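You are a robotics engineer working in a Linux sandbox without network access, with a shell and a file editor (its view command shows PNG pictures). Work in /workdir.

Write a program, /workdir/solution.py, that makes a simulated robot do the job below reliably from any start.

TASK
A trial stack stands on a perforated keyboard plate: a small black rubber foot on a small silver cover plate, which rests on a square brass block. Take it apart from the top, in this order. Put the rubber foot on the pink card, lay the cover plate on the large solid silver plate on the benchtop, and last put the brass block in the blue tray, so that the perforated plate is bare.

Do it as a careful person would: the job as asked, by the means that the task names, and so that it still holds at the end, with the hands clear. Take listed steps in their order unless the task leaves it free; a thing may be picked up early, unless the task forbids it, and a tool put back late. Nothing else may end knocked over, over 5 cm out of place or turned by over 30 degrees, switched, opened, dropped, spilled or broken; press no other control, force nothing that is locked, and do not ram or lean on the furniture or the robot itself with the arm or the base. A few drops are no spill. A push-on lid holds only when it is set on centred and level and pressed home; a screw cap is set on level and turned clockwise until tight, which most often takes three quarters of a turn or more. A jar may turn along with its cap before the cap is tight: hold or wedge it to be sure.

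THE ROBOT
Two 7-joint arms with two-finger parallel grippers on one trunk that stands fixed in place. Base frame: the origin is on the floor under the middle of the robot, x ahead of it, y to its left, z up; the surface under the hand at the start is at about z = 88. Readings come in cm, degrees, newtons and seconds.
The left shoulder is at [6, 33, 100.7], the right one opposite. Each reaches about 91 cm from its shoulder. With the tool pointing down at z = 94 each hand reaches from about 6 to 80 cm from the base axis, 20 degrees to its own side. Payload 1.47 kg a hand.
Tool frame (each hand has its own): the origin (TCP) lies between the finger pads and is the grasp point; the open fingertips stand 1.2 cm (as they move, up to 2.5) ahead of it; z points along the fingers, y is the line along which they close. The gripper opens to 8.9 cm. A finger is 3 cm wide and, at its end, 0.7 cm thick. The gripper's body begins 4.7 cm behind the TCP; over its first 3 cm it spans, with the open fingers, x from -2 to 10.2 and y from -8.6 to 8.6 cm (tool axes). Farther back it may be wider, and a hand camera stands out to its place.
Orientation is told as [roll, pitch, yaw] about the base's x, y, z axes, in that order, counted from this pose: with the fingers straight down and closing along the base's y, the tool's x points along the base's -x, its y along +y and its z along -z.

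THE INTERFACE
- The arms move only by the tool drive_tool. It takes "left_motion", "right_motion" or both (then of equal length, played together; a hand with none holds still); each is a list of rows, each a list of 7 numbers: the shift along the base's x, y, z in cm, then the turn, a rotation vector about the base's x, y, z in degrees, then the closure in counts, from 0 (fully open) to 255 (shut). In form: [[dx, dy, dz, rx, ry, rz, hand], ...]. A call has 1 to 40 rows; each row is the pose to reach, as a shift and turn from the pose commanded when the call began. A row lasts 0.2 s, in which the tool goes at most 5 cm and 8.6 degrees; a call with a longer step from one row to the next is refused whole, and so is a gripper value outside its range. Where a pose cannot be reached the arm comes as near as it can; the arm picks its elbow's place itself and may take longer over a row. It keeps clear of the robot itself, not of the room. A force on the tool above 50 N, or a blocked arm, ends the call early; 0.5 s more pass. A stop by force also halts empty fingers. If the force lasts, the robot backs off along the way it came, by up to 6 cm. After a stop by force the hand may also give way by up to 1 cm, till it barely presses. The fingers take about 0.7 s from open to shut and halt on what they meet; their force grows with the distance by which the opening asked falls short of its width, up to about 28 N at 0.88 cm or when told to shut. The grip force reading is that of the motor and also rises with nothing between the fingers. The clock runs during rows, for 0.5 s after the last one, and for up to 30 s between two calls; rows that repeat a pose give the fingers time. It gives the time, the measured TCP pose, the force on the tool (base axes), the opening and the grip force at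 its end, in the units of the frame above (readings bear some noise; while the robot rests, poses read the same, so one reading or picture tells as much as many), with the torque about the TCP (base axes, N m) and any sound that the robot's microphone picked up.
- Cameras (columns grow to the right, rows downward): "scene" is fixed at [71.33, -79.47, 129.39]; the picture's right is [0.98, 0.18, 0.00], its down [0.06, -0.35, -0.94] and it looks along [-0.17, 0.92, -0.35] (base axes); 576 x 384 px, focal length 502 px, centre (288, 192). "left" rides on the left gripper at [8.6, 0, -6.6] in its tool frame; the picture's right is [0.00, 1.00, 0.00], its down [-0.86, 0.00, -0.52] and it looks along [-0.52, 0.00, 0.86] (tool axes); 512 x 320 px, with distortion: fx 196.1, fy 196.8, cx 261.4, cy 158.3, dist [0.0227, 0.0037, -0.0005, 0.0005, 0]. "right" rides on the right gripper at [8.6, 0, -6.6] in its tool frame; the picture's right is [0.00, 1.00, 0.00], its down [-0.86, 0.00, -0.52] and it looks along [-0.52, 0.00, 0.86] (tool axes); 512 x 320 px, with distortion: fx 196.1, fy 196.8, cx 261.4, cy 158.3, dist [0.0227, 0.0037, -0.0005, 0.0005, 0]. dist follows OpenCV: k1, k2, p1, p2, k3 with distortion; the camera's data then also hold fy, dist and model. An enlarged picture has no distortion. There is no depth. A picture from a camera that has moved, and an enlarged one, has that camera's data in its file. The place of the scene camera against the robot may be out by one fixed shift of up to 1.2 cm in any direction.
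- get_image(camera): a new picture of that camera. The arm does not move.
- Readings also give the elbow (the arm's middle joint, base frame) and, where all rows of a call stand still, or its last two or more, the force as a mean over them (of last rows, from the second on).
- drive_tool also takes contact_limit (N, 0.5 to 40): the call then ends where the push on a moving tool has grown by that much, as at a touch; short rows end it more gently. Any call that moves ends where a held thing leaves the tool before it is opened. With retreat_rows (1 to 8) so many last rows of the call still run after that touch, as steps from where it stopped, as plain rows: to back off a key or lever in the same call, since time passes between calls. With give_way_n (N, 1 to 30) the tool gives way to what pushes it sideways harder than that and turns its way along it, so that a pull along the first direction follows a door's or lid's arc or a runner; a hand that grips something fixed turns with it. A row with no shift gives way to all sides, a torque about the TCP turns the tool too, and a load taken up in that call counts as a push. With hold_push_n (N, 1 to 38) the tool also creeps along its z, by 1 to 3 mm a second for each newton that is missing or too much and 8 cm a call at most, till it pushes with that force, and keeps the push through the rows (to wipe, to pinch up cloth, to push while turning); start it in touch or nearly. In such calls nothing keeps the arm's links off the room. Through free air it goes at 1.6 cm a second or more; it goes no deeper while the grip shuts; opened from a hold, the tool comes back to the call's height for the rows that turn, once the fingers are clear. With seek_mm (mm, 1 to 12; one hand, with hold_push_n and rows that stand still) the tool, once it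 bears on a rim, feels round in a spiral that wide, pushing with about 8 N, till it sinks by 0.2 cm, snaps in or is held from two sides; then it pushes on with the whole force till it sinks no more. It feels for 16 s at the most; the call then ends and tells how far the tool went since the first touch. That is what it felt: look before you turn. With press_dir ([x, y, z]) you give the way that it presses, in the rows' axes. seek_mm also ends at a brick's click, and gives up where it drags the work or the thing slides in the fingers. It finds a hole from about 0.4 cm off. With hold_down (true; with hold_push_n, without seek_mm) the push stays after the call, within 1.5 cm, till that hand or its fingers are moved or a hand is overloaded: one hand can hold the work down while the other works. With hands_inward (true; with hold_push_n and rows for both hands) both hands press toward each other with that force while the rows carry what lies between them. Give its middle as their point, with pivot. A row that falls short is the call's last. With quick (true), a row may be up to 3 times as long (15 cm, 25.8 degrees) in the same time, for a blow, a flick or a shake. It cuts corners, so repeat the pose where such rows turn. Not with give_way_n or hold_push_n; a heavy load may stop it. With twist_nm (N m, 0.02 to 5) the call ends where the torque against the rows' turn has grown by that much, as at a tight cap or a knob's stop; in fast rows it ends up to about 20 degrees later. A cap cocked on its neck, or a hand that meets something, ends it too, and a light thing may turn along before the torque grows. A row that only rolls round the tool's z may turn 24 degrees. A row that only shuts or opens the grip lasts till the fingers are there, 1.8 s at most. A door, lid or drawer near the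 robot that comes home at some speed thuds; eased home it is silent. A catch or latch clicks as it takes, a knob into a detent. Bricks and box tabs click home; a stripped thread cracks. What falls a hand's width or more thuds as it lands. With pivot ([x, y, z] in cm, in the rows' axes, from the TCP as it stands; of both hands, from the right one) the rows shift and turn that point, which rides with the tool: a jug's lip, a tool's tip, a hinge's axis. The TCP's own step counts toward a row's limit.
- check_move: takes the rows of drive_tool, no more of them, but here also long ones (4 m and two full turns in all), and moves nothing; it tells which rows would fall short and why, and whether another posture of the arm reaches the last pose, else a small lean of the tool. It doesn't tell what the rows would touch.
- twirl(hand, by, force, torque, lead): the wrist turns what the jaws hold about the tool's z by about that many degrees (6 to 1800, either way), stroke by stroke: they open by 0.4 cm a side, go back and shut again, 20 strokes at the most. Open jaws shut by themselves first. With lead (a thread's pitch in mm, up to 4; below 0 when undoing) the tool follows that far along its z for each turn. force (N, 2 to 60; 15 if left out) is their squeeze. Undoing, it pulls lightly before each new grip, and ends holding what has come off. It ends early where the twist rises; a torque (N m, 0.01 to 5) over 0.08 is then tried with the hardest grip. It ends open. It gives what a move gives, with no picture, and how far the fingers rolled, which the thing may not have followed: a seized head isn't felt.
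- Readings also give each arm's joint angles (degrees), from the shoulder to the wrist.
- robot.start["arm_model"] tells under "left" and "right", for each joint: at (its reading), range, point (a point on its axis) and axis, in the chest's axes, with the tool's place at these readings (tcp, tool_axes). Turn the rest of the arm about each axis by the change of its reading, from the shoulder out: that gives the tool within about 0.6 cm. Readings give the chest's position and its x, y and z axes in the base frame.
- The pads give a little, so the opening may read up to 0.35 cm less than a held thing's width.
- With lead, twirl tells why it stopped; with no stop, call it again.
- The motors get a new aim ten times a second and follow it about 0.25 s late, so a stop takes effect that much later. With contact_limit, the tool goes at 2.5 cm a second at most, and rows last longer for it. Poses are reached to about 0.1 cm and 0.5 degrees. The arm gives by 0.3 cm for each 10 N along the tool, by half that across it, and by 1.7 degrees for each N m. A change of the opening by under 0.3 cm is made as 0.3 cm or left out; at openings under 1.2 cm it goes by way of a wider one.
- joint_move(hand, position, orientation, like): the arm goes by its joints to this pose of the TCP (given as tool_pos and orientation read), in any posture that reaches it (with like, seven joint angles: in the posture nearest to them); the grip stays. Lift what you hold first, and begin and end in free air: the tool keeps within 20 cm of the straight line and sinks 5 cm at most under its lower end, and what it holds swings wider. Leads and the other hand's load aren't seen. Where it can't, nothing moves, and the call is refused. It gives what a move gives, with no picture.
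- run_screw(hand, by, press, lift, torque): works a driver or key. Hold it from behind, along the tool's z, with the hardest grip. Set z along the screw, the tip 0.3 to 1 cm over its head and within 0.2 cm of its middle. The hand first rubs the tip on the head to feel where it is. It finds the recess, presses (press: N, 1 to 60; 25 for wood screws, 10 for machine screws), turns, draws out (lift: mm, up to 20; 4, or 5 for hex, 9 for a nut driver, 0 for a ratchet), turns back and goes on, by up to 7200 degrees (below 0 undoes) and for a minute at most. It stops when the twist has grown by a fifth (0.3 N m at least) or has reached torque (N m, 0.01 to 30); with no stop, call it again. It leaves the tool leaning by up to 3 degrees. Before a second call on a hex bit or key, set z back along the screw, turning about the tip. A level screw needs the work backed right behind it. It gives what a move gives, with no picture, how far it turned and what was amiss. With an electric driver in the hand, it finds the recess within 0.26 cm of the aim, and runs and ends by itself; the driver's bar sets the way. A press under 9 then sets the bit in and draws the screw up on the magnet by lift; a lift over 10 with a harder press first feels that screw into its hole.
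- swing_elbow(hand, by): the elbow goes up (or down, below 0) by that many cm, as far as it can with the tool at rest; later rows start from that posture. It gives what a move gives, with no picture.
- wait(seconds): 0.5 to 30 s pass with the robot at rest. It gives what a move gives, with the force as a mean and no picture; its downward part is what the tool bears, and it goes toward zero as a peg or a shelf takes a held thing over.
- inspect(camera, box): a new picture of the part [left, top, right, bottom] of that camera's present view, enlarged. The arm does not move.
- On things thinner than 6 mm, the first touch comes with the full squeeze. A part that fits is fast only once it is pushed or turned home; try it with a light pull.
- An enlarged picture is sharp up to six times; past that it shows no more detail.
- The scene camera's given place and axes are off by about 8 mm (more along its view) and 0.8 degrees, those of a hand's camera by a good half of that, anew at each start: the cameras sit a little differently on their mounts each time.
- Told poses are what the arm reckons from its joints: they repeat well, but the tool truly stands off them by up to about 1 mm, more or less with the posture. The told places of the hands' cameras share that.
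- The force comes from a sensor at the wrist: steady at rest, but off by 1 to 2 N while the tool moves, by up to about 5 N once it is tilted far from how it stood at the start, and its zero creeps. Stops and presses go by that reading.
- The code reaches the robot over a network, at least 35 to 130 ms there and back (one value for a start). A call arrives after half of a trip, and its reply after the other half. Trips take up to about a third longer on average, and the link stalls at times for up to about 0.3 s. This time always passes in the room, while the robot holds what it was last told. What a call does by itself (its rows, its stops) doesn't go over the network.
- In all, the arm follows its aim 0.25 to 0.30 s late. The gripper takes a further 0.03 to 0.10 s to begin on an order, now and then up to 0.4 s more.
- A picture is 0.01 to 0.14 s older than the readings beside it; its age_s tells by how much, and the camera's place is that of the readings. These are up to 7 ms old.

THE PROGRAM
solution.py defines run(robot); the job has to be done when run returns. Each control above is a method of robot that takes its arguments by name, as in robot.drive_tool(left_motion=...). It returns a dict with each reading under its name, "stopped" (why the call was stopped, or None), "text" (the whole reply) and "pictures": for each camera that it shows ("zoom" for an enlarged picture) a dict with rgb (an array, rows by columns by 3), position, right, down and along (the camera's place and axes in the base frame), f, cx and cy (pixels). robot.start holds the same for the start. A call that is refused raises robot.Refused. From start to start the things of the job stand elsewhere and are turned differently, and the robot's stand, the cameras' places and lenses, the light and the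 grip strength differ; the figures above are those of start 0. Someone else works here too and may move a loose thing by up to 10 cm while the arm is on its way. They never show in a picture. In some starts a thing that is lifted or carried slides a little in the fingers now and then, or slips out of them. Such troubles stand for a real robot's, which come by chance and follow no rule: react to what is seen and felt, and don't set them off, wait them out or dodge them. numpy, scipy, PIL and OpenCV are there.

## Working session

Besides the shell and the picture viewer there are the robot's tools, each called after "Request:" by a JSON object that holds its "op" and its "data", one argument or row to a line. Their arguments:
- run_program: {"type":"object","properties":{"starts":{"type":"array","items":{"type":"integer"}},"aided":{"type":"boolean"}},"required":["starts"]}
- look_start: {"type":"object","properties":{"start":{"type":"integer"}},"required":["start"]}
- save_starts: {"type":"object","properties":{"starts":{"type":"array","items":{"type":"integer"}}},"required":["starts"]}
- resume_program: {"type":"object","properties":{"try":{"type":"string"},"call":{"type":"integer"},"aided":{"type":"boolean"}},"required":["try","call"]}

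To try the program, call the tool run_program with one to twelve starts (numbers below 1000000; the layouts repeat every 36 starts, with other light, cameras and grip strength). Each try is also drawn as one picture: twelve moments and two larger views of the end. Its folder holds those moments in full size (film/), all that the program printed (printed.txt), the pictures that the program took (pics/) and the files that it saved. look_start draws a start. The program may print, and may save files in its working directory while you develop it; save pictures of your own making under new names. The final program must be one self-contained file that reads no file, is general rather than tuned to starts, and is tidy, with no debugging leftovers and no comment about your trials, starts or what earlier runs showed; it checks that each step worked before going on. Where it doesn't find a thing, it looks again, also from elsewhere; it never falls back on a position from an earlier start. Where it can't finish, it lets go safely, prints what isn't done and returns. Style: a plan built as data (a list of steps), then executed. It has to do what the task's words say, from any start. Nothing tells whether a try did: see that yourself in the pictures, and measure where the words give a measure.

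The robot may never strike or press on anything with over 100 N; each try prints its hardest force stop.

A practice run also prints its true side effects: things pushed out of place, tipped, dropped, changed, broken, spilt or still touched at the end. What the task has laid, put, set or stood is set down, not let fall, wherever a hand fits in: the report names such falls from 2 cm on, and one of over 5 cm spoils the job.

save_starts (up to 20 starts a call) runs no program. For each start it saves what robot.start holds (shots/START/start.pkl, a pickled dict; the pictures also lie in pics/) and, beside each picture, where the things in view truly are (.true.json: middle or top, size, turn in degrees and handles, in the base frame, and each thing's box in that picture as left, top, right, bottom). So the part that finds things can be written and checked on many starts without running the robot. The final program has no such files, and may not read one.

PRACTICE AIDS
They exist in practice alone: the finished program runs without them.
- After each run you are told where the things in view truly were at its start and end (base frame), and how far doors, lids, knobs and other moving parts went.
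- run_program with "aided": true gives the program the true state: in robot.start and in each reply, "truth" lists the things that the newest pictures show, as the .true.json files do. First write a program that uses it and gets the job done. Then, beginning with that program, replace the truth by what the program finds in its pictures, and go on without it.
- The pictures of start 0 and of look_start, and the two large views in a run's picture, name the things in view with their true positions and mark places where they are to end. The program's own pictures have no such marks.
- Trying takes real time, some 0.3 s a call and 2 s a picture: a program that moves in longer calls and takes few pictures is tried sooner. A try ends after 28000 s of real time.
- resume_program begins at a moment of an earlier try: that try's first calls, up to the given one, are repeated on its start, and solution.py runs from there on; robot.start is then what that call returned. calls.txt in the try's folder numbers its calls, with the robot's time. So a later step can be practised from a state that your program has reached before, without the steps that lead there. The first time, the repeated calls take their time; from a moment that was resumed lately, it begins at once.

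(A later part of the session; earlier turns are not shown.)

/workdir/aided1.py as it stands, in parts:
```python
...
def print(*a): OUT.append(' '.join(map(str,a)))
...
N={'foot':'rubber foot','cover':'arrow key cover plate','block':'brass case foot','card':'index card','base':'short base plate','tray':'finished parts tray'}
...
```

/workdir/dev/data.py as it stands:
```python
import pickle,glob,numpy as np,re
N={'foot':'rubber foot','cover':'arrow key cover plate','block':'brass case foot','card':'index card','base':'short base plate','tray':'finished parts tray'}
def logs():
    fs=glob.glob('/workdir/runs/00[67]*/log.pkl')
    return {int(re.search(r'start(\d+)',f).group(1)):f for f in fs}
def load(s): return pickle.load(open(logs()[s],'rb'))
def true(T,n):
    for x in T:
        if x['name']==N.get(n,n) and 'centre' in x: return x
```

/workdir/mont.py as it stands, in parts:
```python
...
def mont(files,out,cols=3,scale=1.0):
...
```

View /workdir/v/a.png

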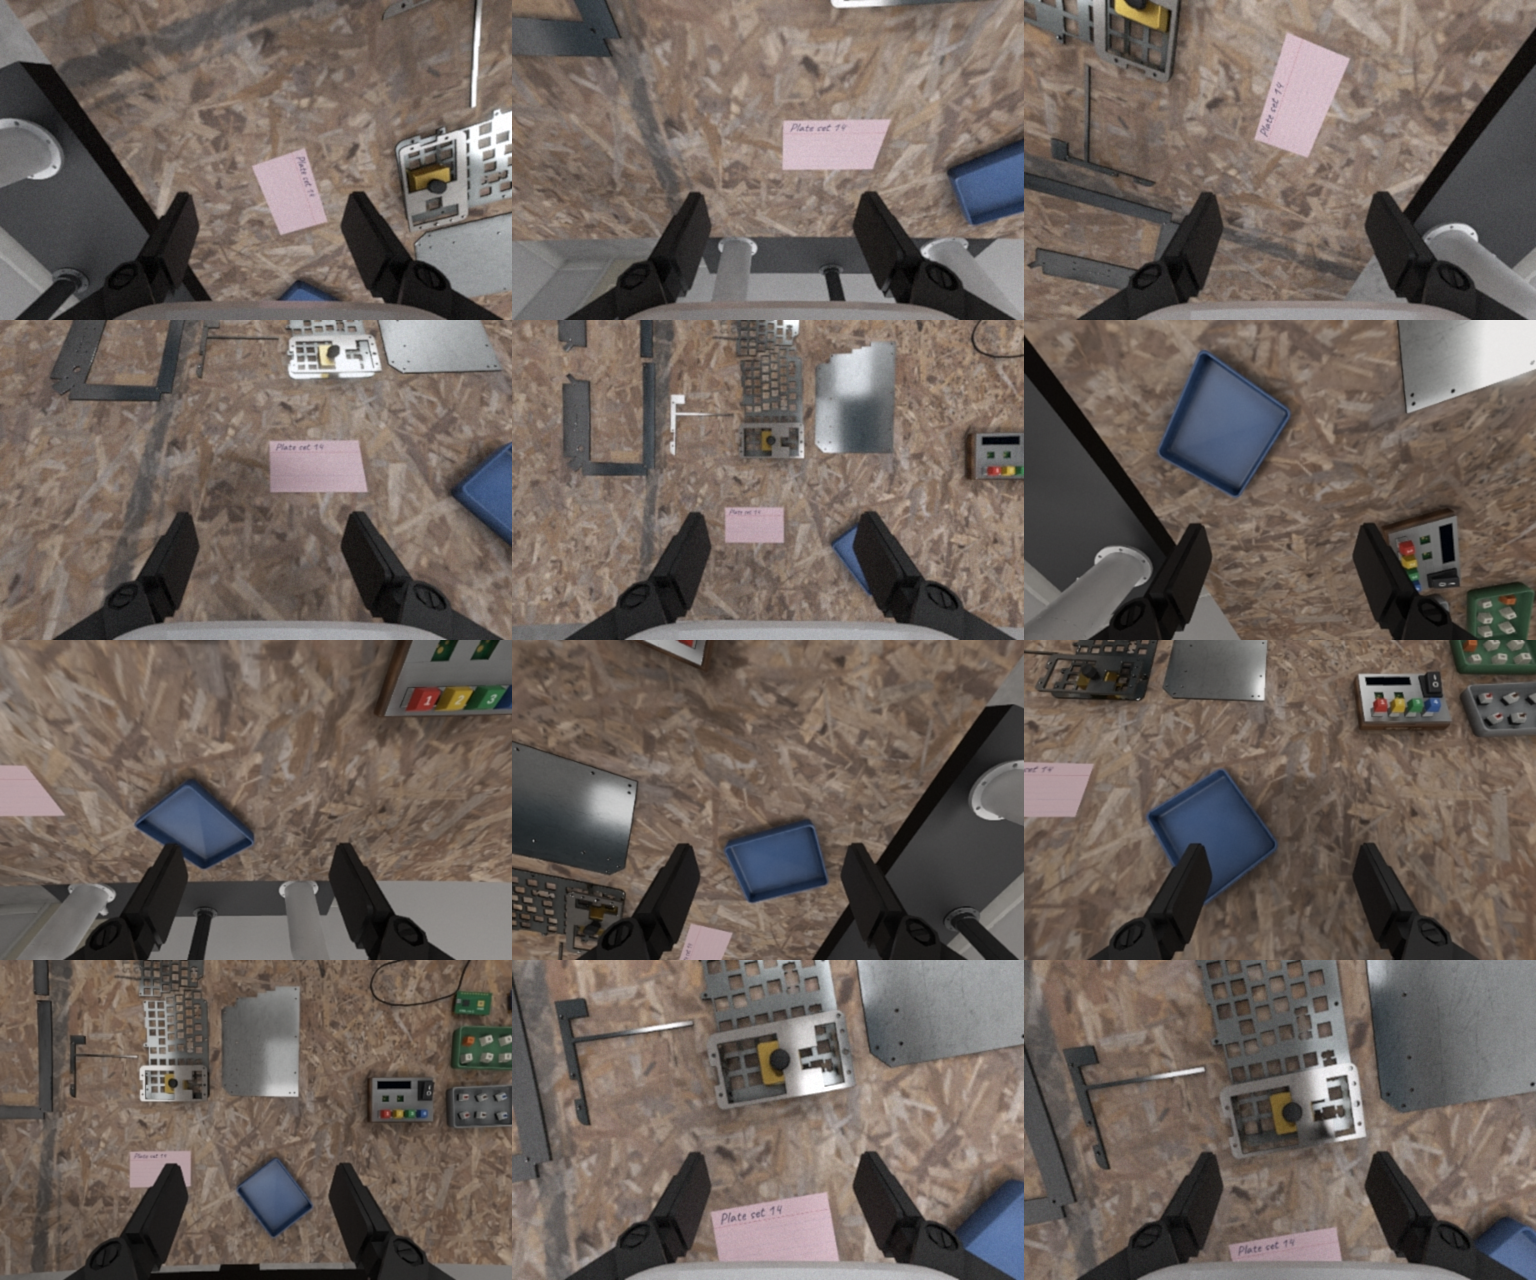

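```bash
cd /workdir && python3 - <<'E'
import json,glob,numpy as np,sys
sys.path.insert(0,'dev');import data
for s in range(36):
    T={}
    for f in glob.glob(f'shots/{s}/pics/*.true.json'):
        for x in json.load(open(f))['things']:
            if 'centre' in x and 'size' in x: T[x['name']]=x
    b=np.array(T['brass case foot']['centre'])
    o=f'{s:2d} blk {b[:2]} {T["brass case foot"]["yaw"]:.0f}'
    for n in ['foot','cover','card','base','tray']:
        x=T.get(data.N[n])
        o+=f' {n} {(np.array(x["centre"])-(b if n!="tray" else 0))[:2].round(1)} {x["yaw"]:.0f}' if x else f' {n} -'
    if s<36: print(o)
names=set()
for f in glob.glob('shots/*/pics/*.true.json'):
    for x in json.load(open(f))['things']: names.add(x['name'])
print(sorted(names))
E
```

```text
 0 blk [71.5  9.2] -90 foot [0.  0.2] -90 cover [0.  0.1] -90 card [-18.    3.8] -90 base [  9.2 -17.8] -91 tray [ 47.7 -11.4] -143
 1 blk [71.5  9.2] -90 foot [0.  0.2] -90 cover [0.  0.1] -90 card [-18.    3.8] -90 base [  9.2 -17.8] -91 tray [ 55.6 -35.8] 89
 2 blk [76.5 14.2] -90 foot [0.  0.2] -90 cover [0.  0.1] -90 card [-18.    3.8] -90 base [  9.2 -17.8] -91 tray [49.8 -3.5] -18
 3 blk [61.5  9.2] -90 foot [0.  0.2] -90 cover [0.  0.1] -90 card [-18.    3.8] -90 base [  9.2 -17.8] -91 tray [ 34.6 -27.4] 23
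 4 blk [71.5  4.2] -90 foot [0.  0.2] -90 cover [0.  0.1] -90 card [-18.    3.8] -90 base [  9.2 -17.8] -91 tray [56.8 -6. ] 163
 5 blk [71.5 -0.8] -90 foot [0.  0.2] -90 cover [0.  0.1] -90 card [-18.    3.8] -90 base [  9.2 -17.8] -91 tray [ 51.  -36.6] -14
 6 blk [71.5 14.3] -90 foot [0.  0.1] -90 cover [0. 0.] -90 card [-18.    3.7] -90 base [  9.2 -17.8] -91 tray [ 45.3 -17. ] 81
 7 blk [66.5  4.2] -90 foot [0.  0.2] -90 cover [0.  0.1] -90 card [-18.    3.8] -90 base [  9.2 -17.8] -91 tray [43.2 -8.7] 165
 8 blk [71.5  4.2] -90 foot [0.  0.2] -90 cover [0.  0.1] -90 card [-18.    3.8] -90 base [  9.2 -17.8] -91 tray [ 41.2 -32.5] -173
 9 blk [61.5  4.2] -90 foot [0.  0.2] -90 cover [0.  0.1] -90 card [-18.    3.8] -90 base [  9.2 -17.8] -91 tray [ 39.2 -23.5] -35
10 blk [61.5  9.2] -90 foot [0.  0.2] -90 cover [0.  0.1] -90 card [-18.    3.8] -90 base [  9.2 -17.8] -91 tray [40.2 -4.8] 104
11 blk [61.5  9.2] -90 foot [0.  0.2] -90 cover [0.  0.1] -90 card [-18.    3.8] -90 base [  9.2 -17.8] -91 tray [31.1 -3.2] -5
12 blk [61.5 14.2] -90 foot [0.  0.2] -90 cover [0.  0.1] -90 card [-18.    3.8] -90 base [  9.2 -17.8] -91 tray [ 42.7 -23.6] 82
13 blk [61.5 14.2] -90 foot [0.  0.2] -90 cover [0.  0.1] -90 card [-18.    3.8] -90 base [  9.2 -17.8] -91 tray [30.5 13.1] -146
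14 blk [61.5  4.3] -90 foot [0.  0.1] -90 cover [0. 0.] -90 card [-18.    3.7] -90 base [  9.2 -17.8] -91 tray [ 43.1 -27. ] 147
15 blk [61.5  4.2] -90 foot [0.  0.2] -90 cover [0.  0.1] -90 card [-18.    3.8] -90 base [  9.2 -17.8] -91 tray [30.5  1. ] 39
16 blk [66.5  4.2] -90 foot [0.  0.2] -90 cover [0.  0.1] -90 card [-18.    3.8] -90 base [  9.2 -17.8] -91 tray [ 46.7 -20.6] 71
17 blk [66.5  4.3] -90 foot [0.  0.1] -90 cover [0. 0.] -90 card [-18.    3.7] -90 base [  9.2 -17.8] -91 tray [ 34.8 -24.3] 15
18 blk [61.5  4.2] -90 foot [0.  0.2] -90 cover [0.  0.1] -90 card [-18.    3.8] -90 base [  9.2 -17.8] -91 tray [ 29.6 -20.9] 4
19 blk [61.5  9.2] -90 foot [0.  0.2] -90 cover [0.  0.1] -90 card [-18.    3.8] -90 base [  9.2 -17.8] -91 tray [ 38.6 -18.9] 95
20 blk [66.5 19.2] -90 foot [0.  0.2] -90 cover [0.  0.1] -90 card [-18.    3.8] -90 base [  9.2 -17.8] -91 tray [41.2 -9.6] -132
21 blk [66.5 14.2] -90 foot [0.  0.2] -90 cover [0.  0.1] -90 card [-18.    3.8] -90 base [  9.2 -17.8] -91 tray [ 40.8 -19.7] -35
22 blk [66.5  9.3] -90 foot [0.  0.1] -90 cover [0. 0.] -90 card [-18.    3.7] -90 base [  9.2 -17.8] -91 tray [47.7 -8.3] 81
23 blk [61.5 -0.8] -90 foot [0.  0.2] -90 cover [0.  0.1] -90 card [-18.    3.8] -90 base [  9.2 -17.8] -91 tray [ 35.8 -12.4] -6
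24 blk [66.5  9.2] -90 foot [0.  0.2] -90 cover [0.  0.1] -90 card [-18.    3.8] -90 base [  9.2 -17.8] -91 tray [ 48.4 -15.3] -35
25 blk [71.5 -0.8] -90 foot [0.  0.2] -90 cover [0.  0.1] -90 card [-18.    3.8] -90 base [  9.2 -17.8] -91 tray [ 53.8 -16.1] -102
26 blk [61.5  9.2] -90 foot [0.  0.2] -90 cover [0.  0.1] -90 card [-18.    3.8] -90 base [  9.2 -17.8] -91 tray [30.7  3.3] -23
27 blk [66.5  9.2] -90 foot [0.  0.2] -90 cover [0.  0.1] -90 card [-18.    3.8] -90 base [  9.2 -17.8] -91 tray [ 51.4 -19.3] 82
28 blk [66.5  9.2] -90 foot [0.  0.2] -90 cover [0.  0.1] -90 card [-18.    3.8] -90 base [  9.2 -17.8] -91 tray [39.4 -4.4] 110
29 blk [61.5  4.2] -90 foot [0.  0.2] -90 cover [0.  0.1] -90 card [-18.    3.8] -90 base [  9.2 -17.8] -91 tray [ 31.2 -28.7] -142
30 blk [61.5  4.2] -90 foot [0.  0.2] -90 cover [0.  0.1] -90 card [-18.    3.8] -90 base [  9.2 -17.8] -91 tray [ 34.2 -23.8] -114
31 blk [61.5 14.2] -90 foot [0.  0.2] -90 cover [0.  0.1] -90 card [-18.    3.8] -90 base [  9.2 -17.8] -91 tray [ 28.8 -21.2] -74
32 blk [61.5  4.2] -90 foot [0.  0.2] -90 cover [0.  0.1] -90 card [-18.    3.8] -90 base [  9.2 -17.8] -91 tray [ 40.8 -12.9] -22
33 blk [71.5 14.2] -90 foot [0.  0.2] -90 cover [0.  0.1] -90 card [-18.    3.8] -90 base [  9.2 -17.8] -91 tray [ 51.9 -21. ] 139
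34 blk [71.5  9.3] -90 foot [0.  0.1] -90 cover [0. 0.] -90 card [-18.    3.7] -90 base [  9.2 -17.8] -91 tray [ 57.5 -23.4] 93
35 blk [61.5 14.2] -90 foot [0.  0.2] -90 cover [0.  0.1] -90 card [-18.    3.8] -90 base [  9.2 -17.8] -91 tray [ 37.1 -13. ] 121
['aluminium offcut', 'arrow key cover plate', 'black dowel block', 'blue test key', 'brass case foot', 'divider strip', 'dowel pin', 'finished parts tray', 'five-light frame plate', 'green test key', 'index card', 'key tester', 'key tester switch', 'number-pad switch plate', 'red test key', 'red-stem key switch', 'rubber foot', 'short base plate', 'steel case foot', 'vice jaw', 'yellow test key']
```

```bash
cd /workdir && cat > dev/view.py <<'E'
import numpy as np,cv2,pickle
from scipy.spatial.transform import Rotation as Rot
CAL=pickle.load(open('/workdir/dev/cal.pkl','rb'))
import data
def corr(s,h): return CAL[data.logs()[s].replace('/workdir/',''),h]
class V:
    def __init__(s,c,x,off=0):
        A=np.c_[c['right'],c['down'],c['along']]
        s.p=c['position']+A@x[:3];s.A=A@Rot.from_rotvec(x[3:6],degrees=True).as_matrix();s.c=c;s.off=off
    def proj(s,P):
        c=s.c;v=(P-s.p)@s.A;x=v[...,0]/v[...,2];y=v[...,1]/v[...,2]
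        if 'dist' in c:
            k1,k2,p1,p2,k3=c['dist']; r=x*x+y*y; g=1+k1*r+k2*r*r+k3*r**3
            x,y=x*g+2*p1*x*y+p2*(r+2*x*x), y*g+p1*(r+2*y*y)+2*p2*x*y
        return c['cx']+c['f']*x-s.off, c['cy']+c.get('fy',c['f'])*y-s.off
    def rect(s,c,hx,hy,z,k):
        X,Y=np.meshgrid(c[0]+hx-np.arange(2*hx*k+1)/k,c[1]+hy-np.arange(2*hy*k+1)/k,indexing='ij')
        u,v=s.proj(np.stack([X,Y,0*X+z],-1))
        return cv2.remap(s.c['rgb'],u.astype('f4'),v.astype('f4'),cv2.INTER_CUBIC)
E
python3 - <<'E'
import sys;sys.path.insert(0,'dev')
import data,mont,cv2,view,numpy as np
ims=[]
for s in range(16):
    L=data.load(s)
    l=[l for l in L if l['tag']=='cover'][s%2]
    t=data.true(l['truth'],'cover')
    im=view.V(l['pic'],view.corr(s,l['h'])).rect(t['centre'],5,8,90,24)[...,::-1].copy()
    cv2.rectangle(im,(int((8-6.75)*24),int((5-3.7)*24)),(int((8+6.75)*24),int((5+3.7)*24)),(0,255,0),1)
    cv2.putText(im,f'{s} {t["yaw"]}',(3,12),0,.45,(0,255,255))
    ims.append(im)
mont.mont(ims,'v/a.png',4,1.0)
E
```

```text
(no output)
```

View /workdir/v/a.png

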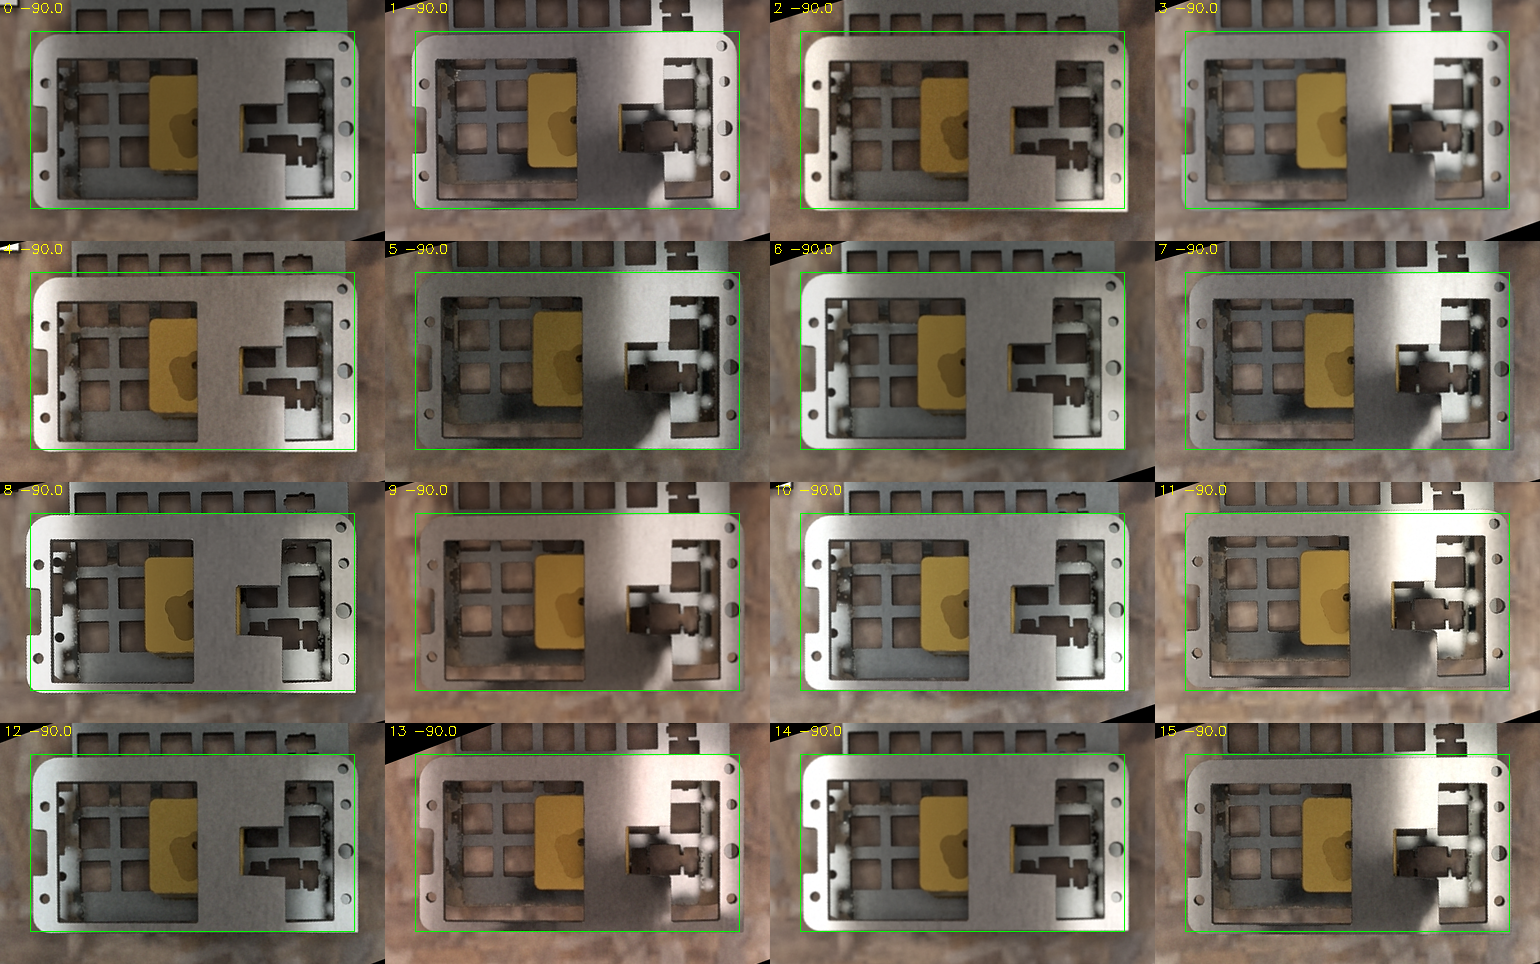

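```bash
cd /workdir && python3 - <<'E'
import sys;sys.path.insert(0,'dev')
import data,mont,cv2,view,numpy as np
K=80
ims=[]
for s,i in ((8,0),(14,0)):
    L=data.load(s)
    l=[l for l in L if l['tag']=='cover'][i]
    t=data.true(l['truth'],'cover');print(t, l['pic']['position'])
    im=view.V(l['pic'],view.corr(s,l['h'])).rect(t['centre'],4.5,8,90,K)[...,::-1].copy()
    for j in range(-16,17):
        x=int((8-j/2)*K);cv2.line(im,(x,0),(x,14 if j%2==0 else 7),(0,255,0))
        if j%2==0:cv2.putText(im,str(j//2),(x+2,26),0,.45,(0,255,0))
    for j in range(-9,10):
        y=int((4.5-j/2)*K);cv2.line(im,(0,y),(14 if j%2==0 else 7,y),(0,255,0))
        if j%2==0:cv2.putText(im,str(j//2),(16,y+4),0,.45,(0,255,0))
    ims.append(im)
cv2.imwrite('v/a.png',np.vstack(ims))
E
```

```text
{'name': 'arrow key cover plate', 'centre': [71.6, 4.4, 89.8], 'size': [13.5, 7.4, 0.3], 'yaw': -90.0, 'tilt': 0, 'foot_top_z': [89.7, 90.0]} [ 66.84   3.04 107.83]
{'name': 'arrow key cover plate', 'centre': [61.5, 4.3, 89.8], 'size': [13.5, 7.4, 0.3], 'yaw': -90.0, 'tilt': 0, 'foot_top_z': [89.7, 90.0]} [ 56.89   2.82 107.96]
```

View /workdir/v/a.png

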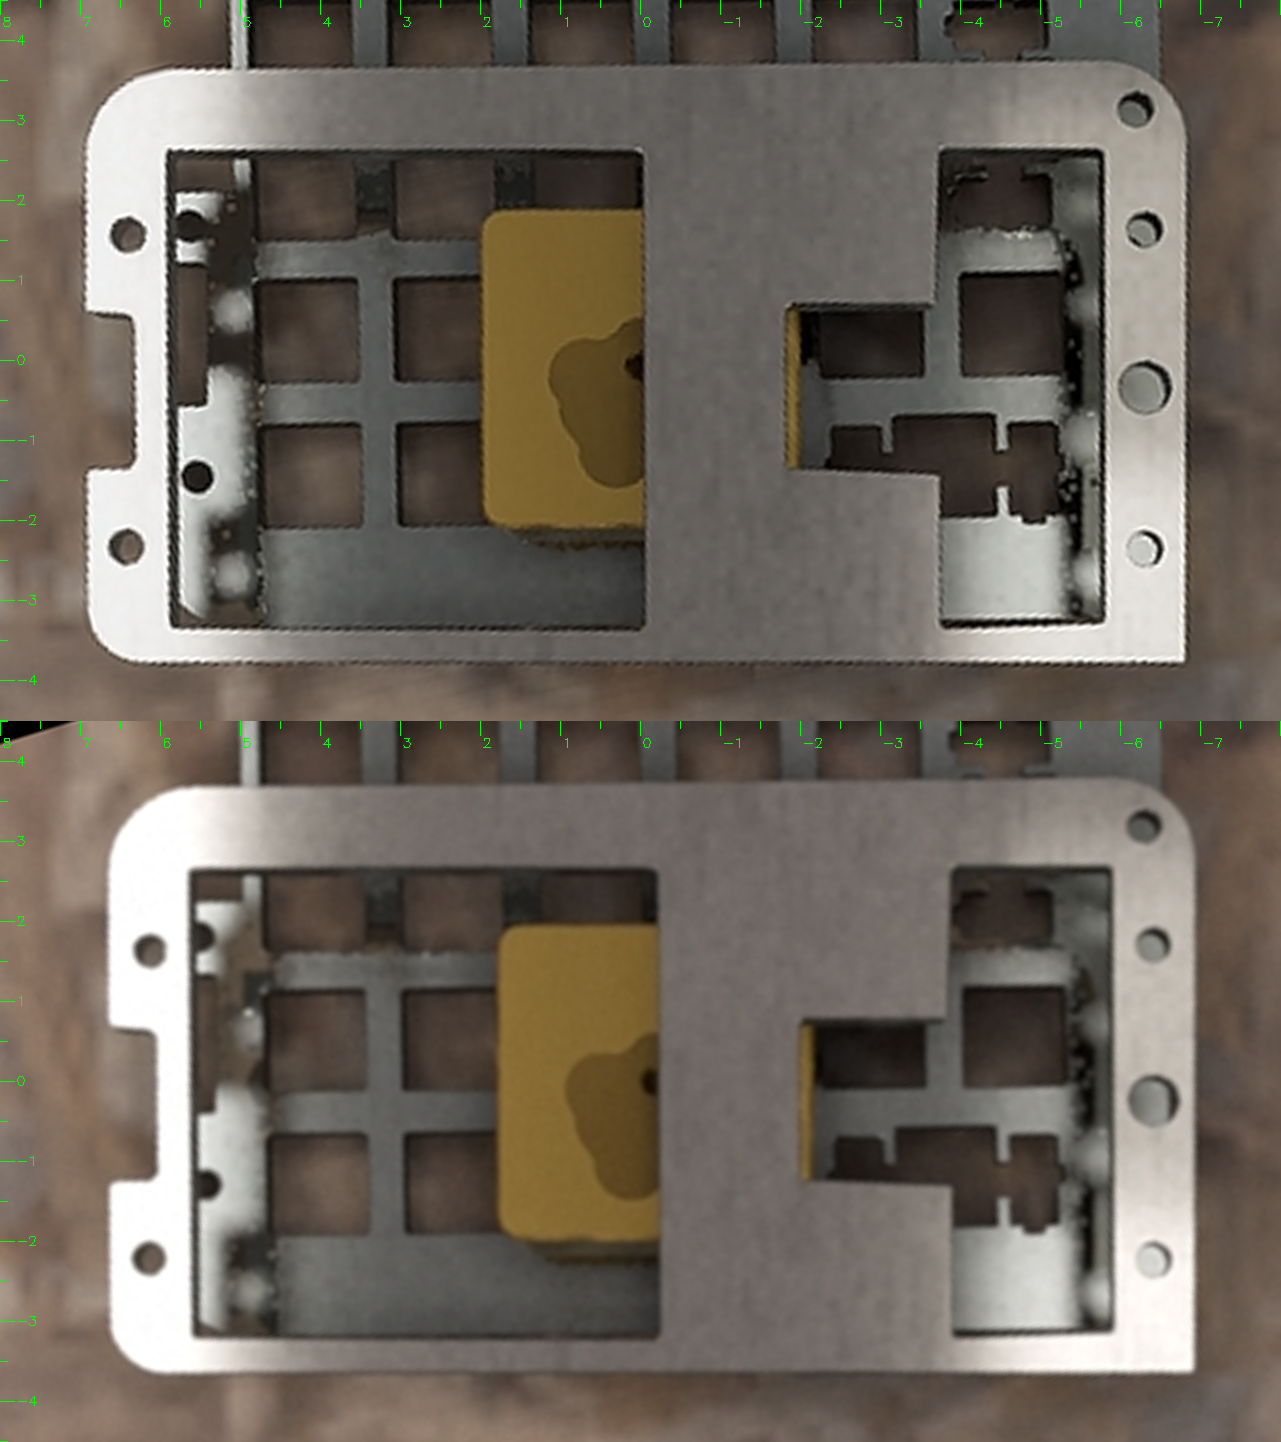

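```bash
cd /workdir && python3 - <<'E'
import sys;sys.path.insert(0,'dev')
import data,mont,cv2,view,numpy as np
K=18
ims=[]
for s,i in ((0,1),(14,1),(3,1),(8,0),(10,0),(5,1),(12,1),(13,1)):
    L=data.load(s)
    l=[l for l in L if l['tag']=='survey'][i]
    t=data.true(l['truth'],'base')
    im=view.V(l['pic'],view.corr(s,l['h'])).rect(t['centre'],14,10.5,88.3,K)[...,::-1].copy()
    for j in range(-10,11):
        x=int((10.5-j)*K);cv2.line(im,(x,0),(x,8),(0,255,0))
        if j%2==0:cv2.putText(im,str(j),(x-4,20),0,.35,(0,255,0))
    for j in range(-13,14):
        y=int((14-j)*K);cv2.line(im,(0,y),(8,y),(0,255,0))
        if j%2==0:cv2.putText(im,str(j),(10,y+4),0,.35,(0,255,0))
    ims.append(im)
mont.mont(ims,'v/a.png',4,1.0)
ims=[]
for s in range(16):
    L=data.load(s)
    l=[l for l in L if l['tag']=='foot'][s%2]
    t=data.true(l['truth'],'foot')
    im=view.V(l['pic'],view.corr(s,l['h'])).rect(t['centre'],4,4,90.8,24)[...,::-1].copy()
    cv2.circle(im,(96,96),24,(0,255,0),1)
    ims.append(im)
for s in range(16):
    L=data.load(s)
    l=[l for l in L if l['tag']=='done_foot'][0]
    t=data.true(l['truth'],'foot')
    im=view.V(l['pic'],view.corr(s,l['h'])).rect(t['centre'],4,4,88.8,24)[...,::-1].copy()
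    cv2.circle(im,(96,96),24,(0,255,0),1)
    ims.append(im)
mont.mont(ims,'v/b.png',8,1.0)
E
```

```text
(no output)
```

View /workdir/v/a.png

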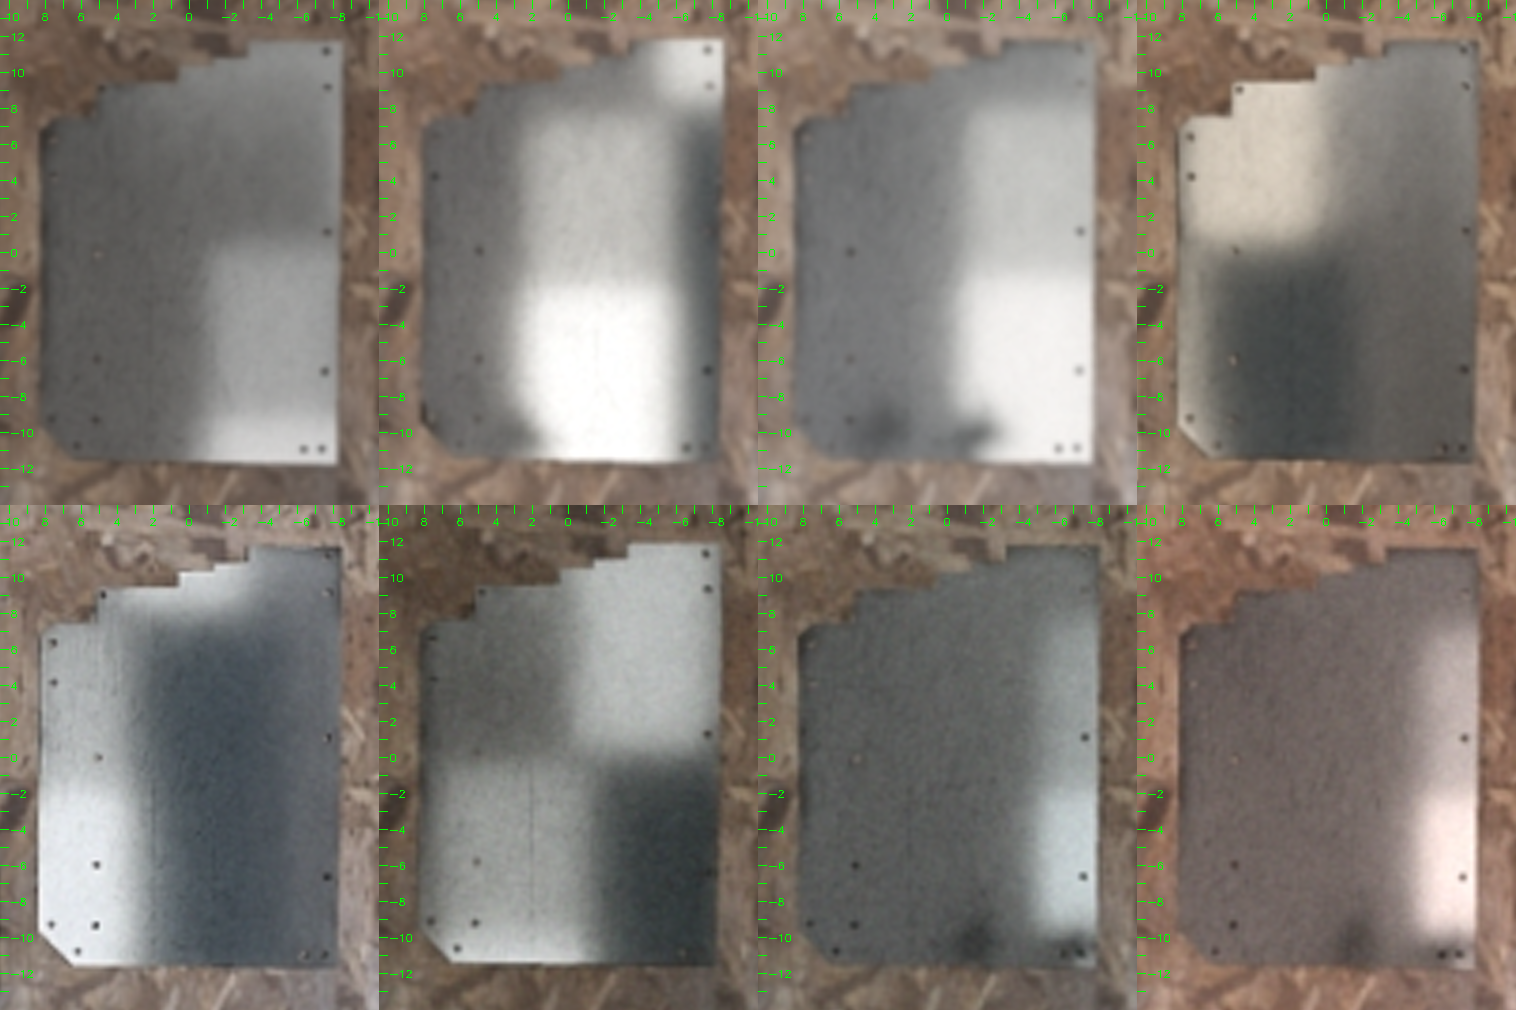

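View /workdir/v/b.png

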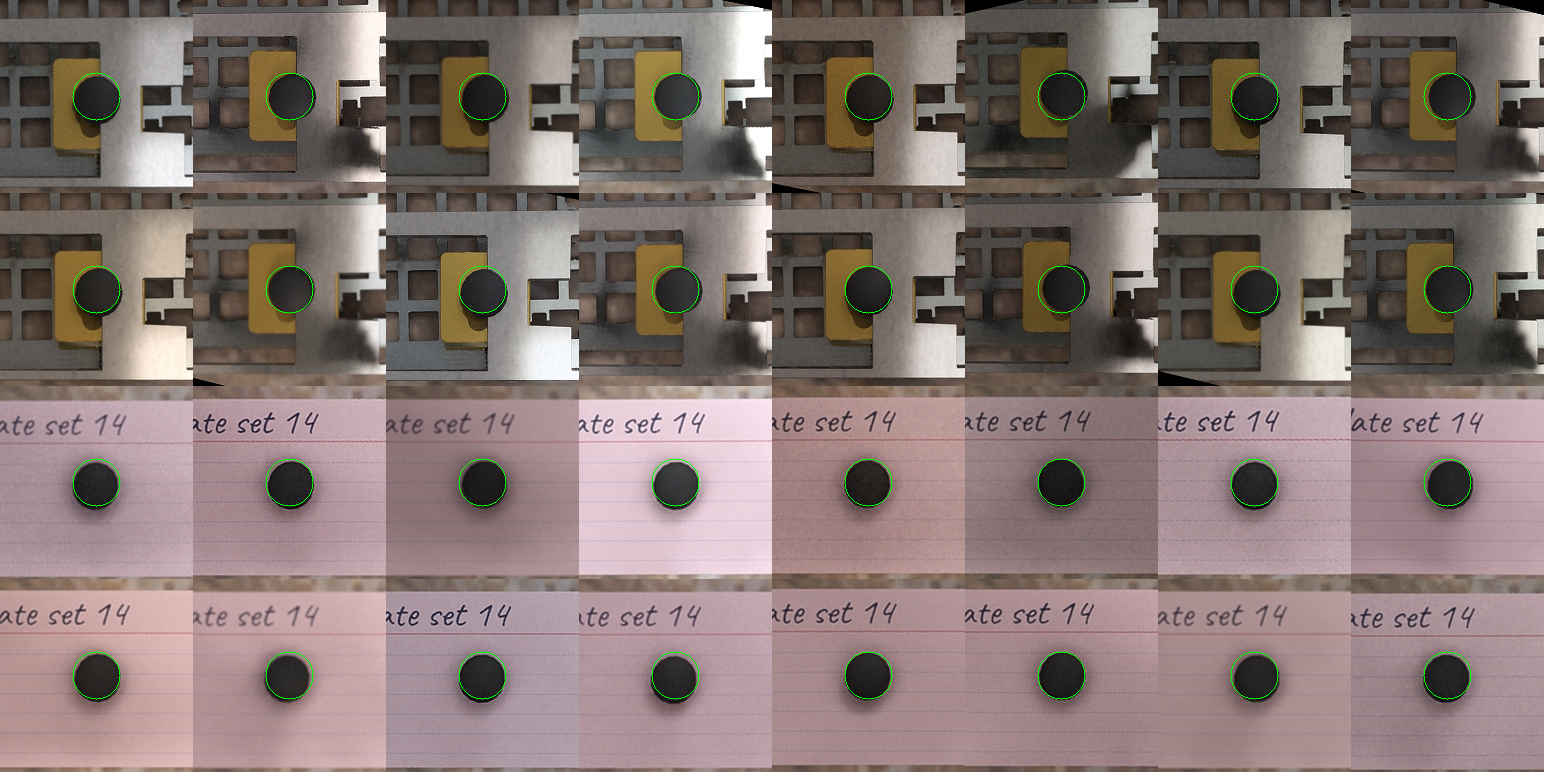

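```bash
cd /workdir && python3 - <<'E'
import sys;sys.path.insert(0,'dev')
import data,mont,cv2,view,numpy as np,pickle
print(pickle.load(open('shots/3/start.pkl','rb'))['text'][:1500])
def feat(rgb):
    l=np.log(cv2.GaussianBlur(rgb.astype('f4'),(0,0),1)+6)
    return np.stack([l[...,0]-l[...,1],l[...,2]-l[...,1],l.mean(-1)],-1)
S={k:[] for k in ['wood','card','tray','block','base','foot','cover']}
for s in range(16):
    L=data.load(s)
    for h in('left','right'):
        cal=[l for l in L if l['h']==h and l['tag'] in('cal','survey')]
        meds=np.array([np.median(feat(l['pic']['rgb'])[:200].reshape(-1,3),0) for l in cal])
        w=np.median(meds,0)
        if s<6:print(s,h,w.round(2),meds[:,2].round(2))
        for l in L:
            if l['h']!=h or not(l['tag']=='survey' or l['tag'].endswith('wide')):continue
            v=view.V(l['pic'],view.corr(s,h));F=feat(l['pic']['rgb'])-w
            def samp(n,P):
                x,y=v.proj(P);ok=(x>0)&(x<511)&(y>0)&(y<185)
                S[n].append(F[y[ok].round().astype(int),x[ok].round().astype(int)])
            rng=np.random.default_rng(0)
            for n,r in (('card',(3.3,3.3)),('tray',(3.5,3.5)),('base',(6,6)),('block',(1.3,1.3)),('foot',(.45,.45))):
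                t=data.true(l['truth'],n)
                if not t: continue
                if n=='block' and not l['tag'].startswith(('block','done_block')):continue
                if n=='card' and not l['tag'].startswith(('foot','survey')):continue
                if n=='tray' and l['tag'].startswith('done_block'):continue
                P=np.c_[t['centre'][:2]+rng.uniform(-1,1,(200,2))*r,np.full(200,t['foot_top_z'][1]-(.2 if n=='foot' else 0))];samp(n,P)
            t=data.true(l['truth'],'card')
            if t: samp('wood',np.c_[np.array(t['centre'][:2])+[8.5,0]+rng.uniform(-1,1,(400,2))*[3.5,4],np.full(400,88)])
import matplotlib;matplotlib.use('Agg');import matplotlib.pyplot as plt
fig,ax=plt.subplots(1,2,figsize=(15,7))
for n,c in (('wood','brown'),('card','m'),('tray','b'),('base','gray'),('block','y'),('foot','k')):
    A=np.vstack(S[n]);print(n,len(A),np.percentile(A,[1,10,50,90,99],axis=0).round(2).T.tolist())
    A=A[::max(1,len(A)//4000)];ax[0].plot(A[:,0],A[:,1],'.',ms=1,c=c);ax[1].plot(A[:,2],A[:,1],'.',ms=1,c=c)
plt.tight_layout();plt.savefig('v/a.png',dpi=80)
E
```

```text
t: 0.0
left_tool_pos: [36.63, 13.93, 117.48]
left_orientation: [0.0, 0.0, 0.0]
left_force: [0.0, 0.0, 0.0]
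left_wrist_torque: [0.0, 0.0, 0.0]
left_finger_gap: 8.88
left_gripper_force: 0.0
left_joint angles: [46.1, -19.3, -10.6, 101.6, -3.6, 97.4, -144.4]
left_elbow: [3.41, 37.11, 130.09]
right_tool_pos: [35.75, -15.94, 108.87]
right_orientation: [0.0, -0.1, 0.1]
right_force: [0.0, 0.0, 0.0]
right_wrist_torque: [0.0, 0.0, 0.0]
right_finger_gap: 8.88
right_gripper_force: 0.0
right_joint angles: [61.8, -29.3, -23.7, 121.7, -11.5, 85.4, -138.4]
right_elbow: [3.09, -43.01, 128.6]
chest position: [-0.01, 0.02, 100.71]
chest axes: [[1.0, -0.0002, 0.0], [0.0002, 1.0, 0.0], [0.0, 0.0, 1.0]]
0 left [ 0.12 -0.08  4.81] [4.72 4.86 4.81 4.79 4.81]
0 right [ 0.14 -0.12  4.64] [4.64 4.69 4.62 4.64 4.63]
1 left [ 0.14 -0.07  4.85] [4.81 5.   4.85 5.   4.81]
1 right [ 0.15 -0.07  4.77] [4.88 4.8  4.75 4.77 4.74]
2 left [ 0.14 -0.1   4.74] [4.79 4.71 4.74 4.83 4.69]
2 right [ 0.18 -0.15  4.68] [4.59 4.73 4.73 4.68 4.68]
3 left [ 0.08 -0.07  5.  ] [4.95 4.98 5.01 5.   5.08]
3 right [ 0.11 -0.09  4.91] [4.97 4.95 4.91 4.91 4.86]
4 left [ 0.19 -0.16  4.7 ] [4.61 4.61 4.7  4.76 4.7 ]
4 right [ 0.18 -0.16  4.8 ] [4.84 4.79 4.89 4.8  4.73]
5 left [ 0.18 -0.16  4.65] [4.61 4.66 4.65 4.67 4.57]
5 right [ 0.13 -0.13  4.66] [4.7  4.66 4.47 4.66 4.56]Traceback (most recent call last):
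  File "<stdin>", line 31, in <module>
ModuleNotFoundError: No module named 'matplotlib'
```

```bash
cd /workdir && grep -h -E " (down|set) " runs/007_start{7,9,10,11,13}/log.txt | cut -c1-190 | head -32
```

```text
  down l 53.2 [66.53, 4.33, 92.6] [0.1, 0.1, 167.1] F [0.1, 0.1, 0.2] gap 3.28 0.0  
  set l 63.1 [48.58, 8.04, 91.0] [0.0, 0.2, 158.5] F [0.2, 0.2, 0.5] gap 1.8 15.2 stopped in row 15 (left hand): the force on the tool changed by as much as was asked; the commanded pose now
  down r 80.5 [65.92, -1.87, 91.32] [0.3, 4.2, 179.9] F [0.2, -0.4, 0.0] gap 2.16 0.1  
  set r 87.9 [75.14, -19.84, 93.6] [-0.2, 4.0, 180.0] F [0.2, -0.3, -0.4] gap 1.04 24.8 stopped in row 4 (right hand): the force on the tool changed by as much as was asked; the commanded po
  down r 99.9 [74.06, -10.44, 90.89] [0.2, 8.0, 179.7] F [0.4, -0.1, 0.6] gap 6.0 0.1  
  down r 114.9 [73.95, -10.49, 90.87] [0.0, 8.2, 179.0] F [0.0, -0.1, 0.0] gap 6.0 0.0  
  set r 129.2 [42.9, -8.84, 92.54] [0.2, 7.9, -156.6] F [0.0, -0.3, -1.6] gap 4.04 24.8 stopped in row 9 (right hand): the force on the tool changed by as much as was asked; the commanded po
  down l 53.7 [61.56, 4.39, 92.62] [0.0, 0.2, 166.4] F [0.1, 0.4, 0.1] gap 3.28 0.1  
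  down l 70.2 [49.33, 6.71, 90.62] [-0.1, 0.1, 164.5] F [-0.1, 0.2, 0.2] gap 3.28 0.0  
  set l 79.2 [43.5, 8.08, 90.71] [-0.1, 0.0, 156.3] F [-0.1, 0.2, 0.4] gap 1.84 11.4 stopped in row 15 (left hand): the force on the tool changed by as much as was asked; the commanded pose 
  down r 96.8 [61.09, -1.96, 91.18] [0.2, -0.4, 179.8] F [-0.4, 0.3, 0.1] gap 2.16 0.0  
  set r 106.4 [70.28, -19.8, 90.83] [-0.1, 0.3, 179.9] F [-0.2, -0.3, 0.5] gap 1.0 19.5 stopped in row 15 (right hand): the force on the tool changed by as much as was asked; the commanded p
  down r 119.3 [61.49, 4.13, 90.97] [0.0, 0.3, 179.9] F [0.0, 0.2, 0.3] gap 5.97 0.1  
  set r 130.8 [39.22, -23.51, 91.09] [0.1, -0.1, -168.6] F [-0.2, 0.3, -1.5] gap 4.0 19.7 stopped in row 14 (right hand): the force on the tool changed by as much as was asked; the commanded
  down l 53.2 [61.48, 9.39, 92.61] [-0.1, 0.2, 168.7] F [0.1, -0.2, -0.3] gap 3.28 0.0  
  set l 63.0 [43.46, 13.04, 90.93] [0.0, 0.1, 160.5] F [0.5, -0.1, 0.6] gap 1.89 26.1 stopped in row 15 (left hand): the force on the tool changed by as much as was asked; the commanded pose
  down r 80.3 [61.04, 3.07, 91.17] [-0.3, 0.0, -179.7] F [0.0, 0.0, 0.1] gap 2.16 0.0  
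  set r 89.9 [70.3, -14.78, 90.79] [-0.1, 0.2, 179.9] F [0.4, -0.1, 0.5] gap 1.0 25.9 stopped in row 15 (right hand): the force on the tool changed by as much as was asked; the commanded pos
  down l 107.3 [61.44, 9.17, 90.96] [-0.2, -0.4, -180.0] F [0.0, 0.0, -0.2] gap 6.04 0.0  
  set l 117.4 [40.2, -4.77, 91.1] [0.2, 0.2, 146.5] F [0.0, -0.1, -1.7] gap 4.0 25.9 stopped in row 14 (left hand): the force on the tool changed by as much as was asked; the commanded pose 
  down l 53.3 [61.5, 9.39, 92.54] [-0.2, -0.1, 168.3] F [0.1, 0.1, 0.2] gap 3.31 0.1  
  set l 63.2 [43.53, 13.04, 90.87] [0.3, 0.0, 160.4] F [0.0, 0.3, 0.7] gap 1.87 28.1 stopped in row 16 (left hand): the force on the tool changed by as much as was asked; the commanded pose 
  down r 80.2 [61.07, 3.08, 91.27] [0.1, 0.2, -179.9] F [-0.1, 0.1, 0.3] gap 2.16 0.1  
  set r 89.7 [70.27, -14.8, 90.84] [0.0, 0.0, 179.8] F [-0.2, -0.2, 0.5] gap 1.01 27.8 stopped in row 15 (right hand): the force on the tool changed by as much as was asked; the commanded po
  down l 107.0 [61.54, 9.19, 90.95] [0.0, -0.1, 179.7] F [0.2, 0.0, 0.2] gap 6.0 0.0  
  set l 118.0 [31.15, -3.22, 91.1] [0.1, 0.1, 141.4] F [0.1, 0.1, -1.6] gap 4.01 27.5 stopped in row 14 (left hand): the force on the tool changed by as much as was asked; the commanded pose
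  down l 55.2 [61.5, 14.41, 92.6] [0.0, -0.1, 170.6] F [0.1, -0.5, 0.2] gap 3.32 0.1  
  set l 65.8 [43.54, 18.0, 90.88] [-0.1, 0.0, 164.7] F [-0.2, 0.3, 0.5] gap 1.84 18.0 stopped in row 16 (left hand): the force on the tool changed by as much as was asked; the commanded pose
  down r 84.6 [61.02, 8.09, 91.28] [0.0, 1.8, 179.9] F [0.2, 0.0, 0.6] gap 2.16 0.1  
  set r 94.8 [70.22, -9.8, 90.85] [-0.1, 2.2, 180.0] F [0.5, 0.0, 0.8] gap 1.0 28.2 stopped in row 15 (right hand): the force on the tool changed by as much as was asked; the commanded pose 
  down l 114.4 [61.45, 14.14, 90.93] [-0.3, 0.2, 179.8] F [-0.4, -0.2, 0.0] gap 5.97 0.1  
  set l 125.1 [30.53, 13.09, 91.67] [0.0, 0.0, 152.7] F [-0.1, 0.4, 0.2] gap 4.0 27.7 stopped in row 11 (left hand): the force on the tool changed by as much as was asked; the commanded pose
```

```bash
cd /workdir && cat > dev/col.py <<'E'
import sys;sys.path.insert(0,'dev')
import data,mont,cv2,view,numpy as np,pickle
def feat(rgb):
    l=np.log(cv2.GaussianBlur(rgb.astype('f4'),(0,0),1)+6)
    return np.stack([l[...,0]-l[...,1],l[...,2]-l[...,1],l.mean(-1)],-1)
S={k:[] for k in ['wood','card','tray','block','base','foot']}
for s in range(16):
    L=data.load(s)
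    for h in('left','right'):
        cal=[l for l in L if l['h']==h and l['tag'] in('cal','survey')]
        meds=np.array([np.median(feat(l['pic']['rgb'])[:200].reshape(-1,3),0) for l in cal])
        w=np.median(meds,0)
        for l in L:
            if l['h']!=h or not(l['tag']=='survey' or l['tag'].endswith('wide')):continue
            v=view.V(l['pic'],view.corr(s,h));F=feat(l['pic']['rgb'])-w
            def samp(n,P):
                x,y=v.proj(P);ok=(x>0)&(x<511)&(y>0)&(y<185)
                S[n].append(F[y[ok].round().astype(int),x[ok].round().astype(int)])
            rng=np.random.default_rng(0)
            for n,r in (('card',(3.3,3.3)),('tray',(3.5,3.5)),('base',(6,6)),('block',(1.3,1.3)),('foot',(.45,.45))):
                t=data.true(l['truth'],n)
                if not t: continue
                if n=='block' and not l['tag'].startswith(('block','done_block')):continue
                if n=='card' and not l['tag'].startswith(('foot','survey')):continue
                if n=='tray' and l['tag'].startswith('done_block'):continue
                P=np.c_[t['centre'][:2]+rng.uniform(-1,1,(200,2))*r,np.full(200,t['foot_top_z'][1]-(.2 if n=='foot' else 0))];samp(n,P)
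            t=data.true(l['truth'],'card')
            if t: samp('wood',np.c_[np.array(t['centre'][:2])+[8.5,0]+rng.uniform(-1,1,(400,2))*[3.5,4],np.full(400,88)])
im=np.full((700,1400,3),255,np.uint8)
for n,c in (('wood',(30,80,150)),('card',(255,0,255)),('tray',(255,0,0)),('base',(128,128,128)),('block',(0,200,220)),('foot',(0,0,0))):
    A=np.vstack(S[n]);print(n,len(A),np.percentile(A,[1,10,50,90,99],axis=0).astype(float).round(2).T.tolist())
    for a in A[::max(1,len(A)//4000)]:
        cv2.circle(im,(int(350+a[0]*400),int(350-a[1]*300)),0,c);cv2.circle(im,(int(1100+a[2]*200),int(350-a[1]*300)),0,c)
for k in np.arange(-1,1.01,.2):
    cv2.putText(im,f'{k:.1f}',(0,int(350-k*300)),0,.4,(0,0,0));cv2.putText(im,f'{k:.1f}',(int(350+k*400),690),0,.4,(0,0,0));cv2.putText(im,f'{2*k:.1f}',(int(1100+k*400),670),0,.4,(0,0,0))
cv2.imwrite('v/a.png',im)
E
python3 dev/col.py
```

```text
wood 20732 [[-0.05, -0.03, 0.01, 0.04, 0.06], [-0.08, -0.05, -0.01, 0.02, 0.04], [-0.42, -0.14, 0.07, 0.23, 0.33]]
card 416 [[-0.02, -0.01, 0.02, 0.03, 0.06], [0.13, 0.13, 0.15, 0.16, 0.18], [0.02, 0.2, 0.38, 0.57, 0.58]]
tray 1111 [[-0.42, -0.41, -0.38, -0.34, -0.31], [0.38, 0.4, 0.42, 0.44, 0.45], [-0.62, -0.36, -0.2, -0.09, -0.0]]
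base 22399 [[-0.22, -0.15, -0.13, -0.11, -0.08], [0.05, 0.07, 0.09, 0.12, 0.14], [-0.52, -0.29, 0.08, 0.45, 0.75]]
block 10600 [[0.03, 0.05, 0.09, 0.12, 0.15], [-0.69, -0.62, -0.58, -0.44, -0.17], [-0.85, -0.51, -0.25, 0.03, 0.16]]
foot 18600 [[-0.15, -0.13, -0.11, -0.05, 0.03], [-0.38, -0.03, 0.09, 0.11, 0.13], [-1.3, -1.13, -0.96, -0.79, -0.5]]
```

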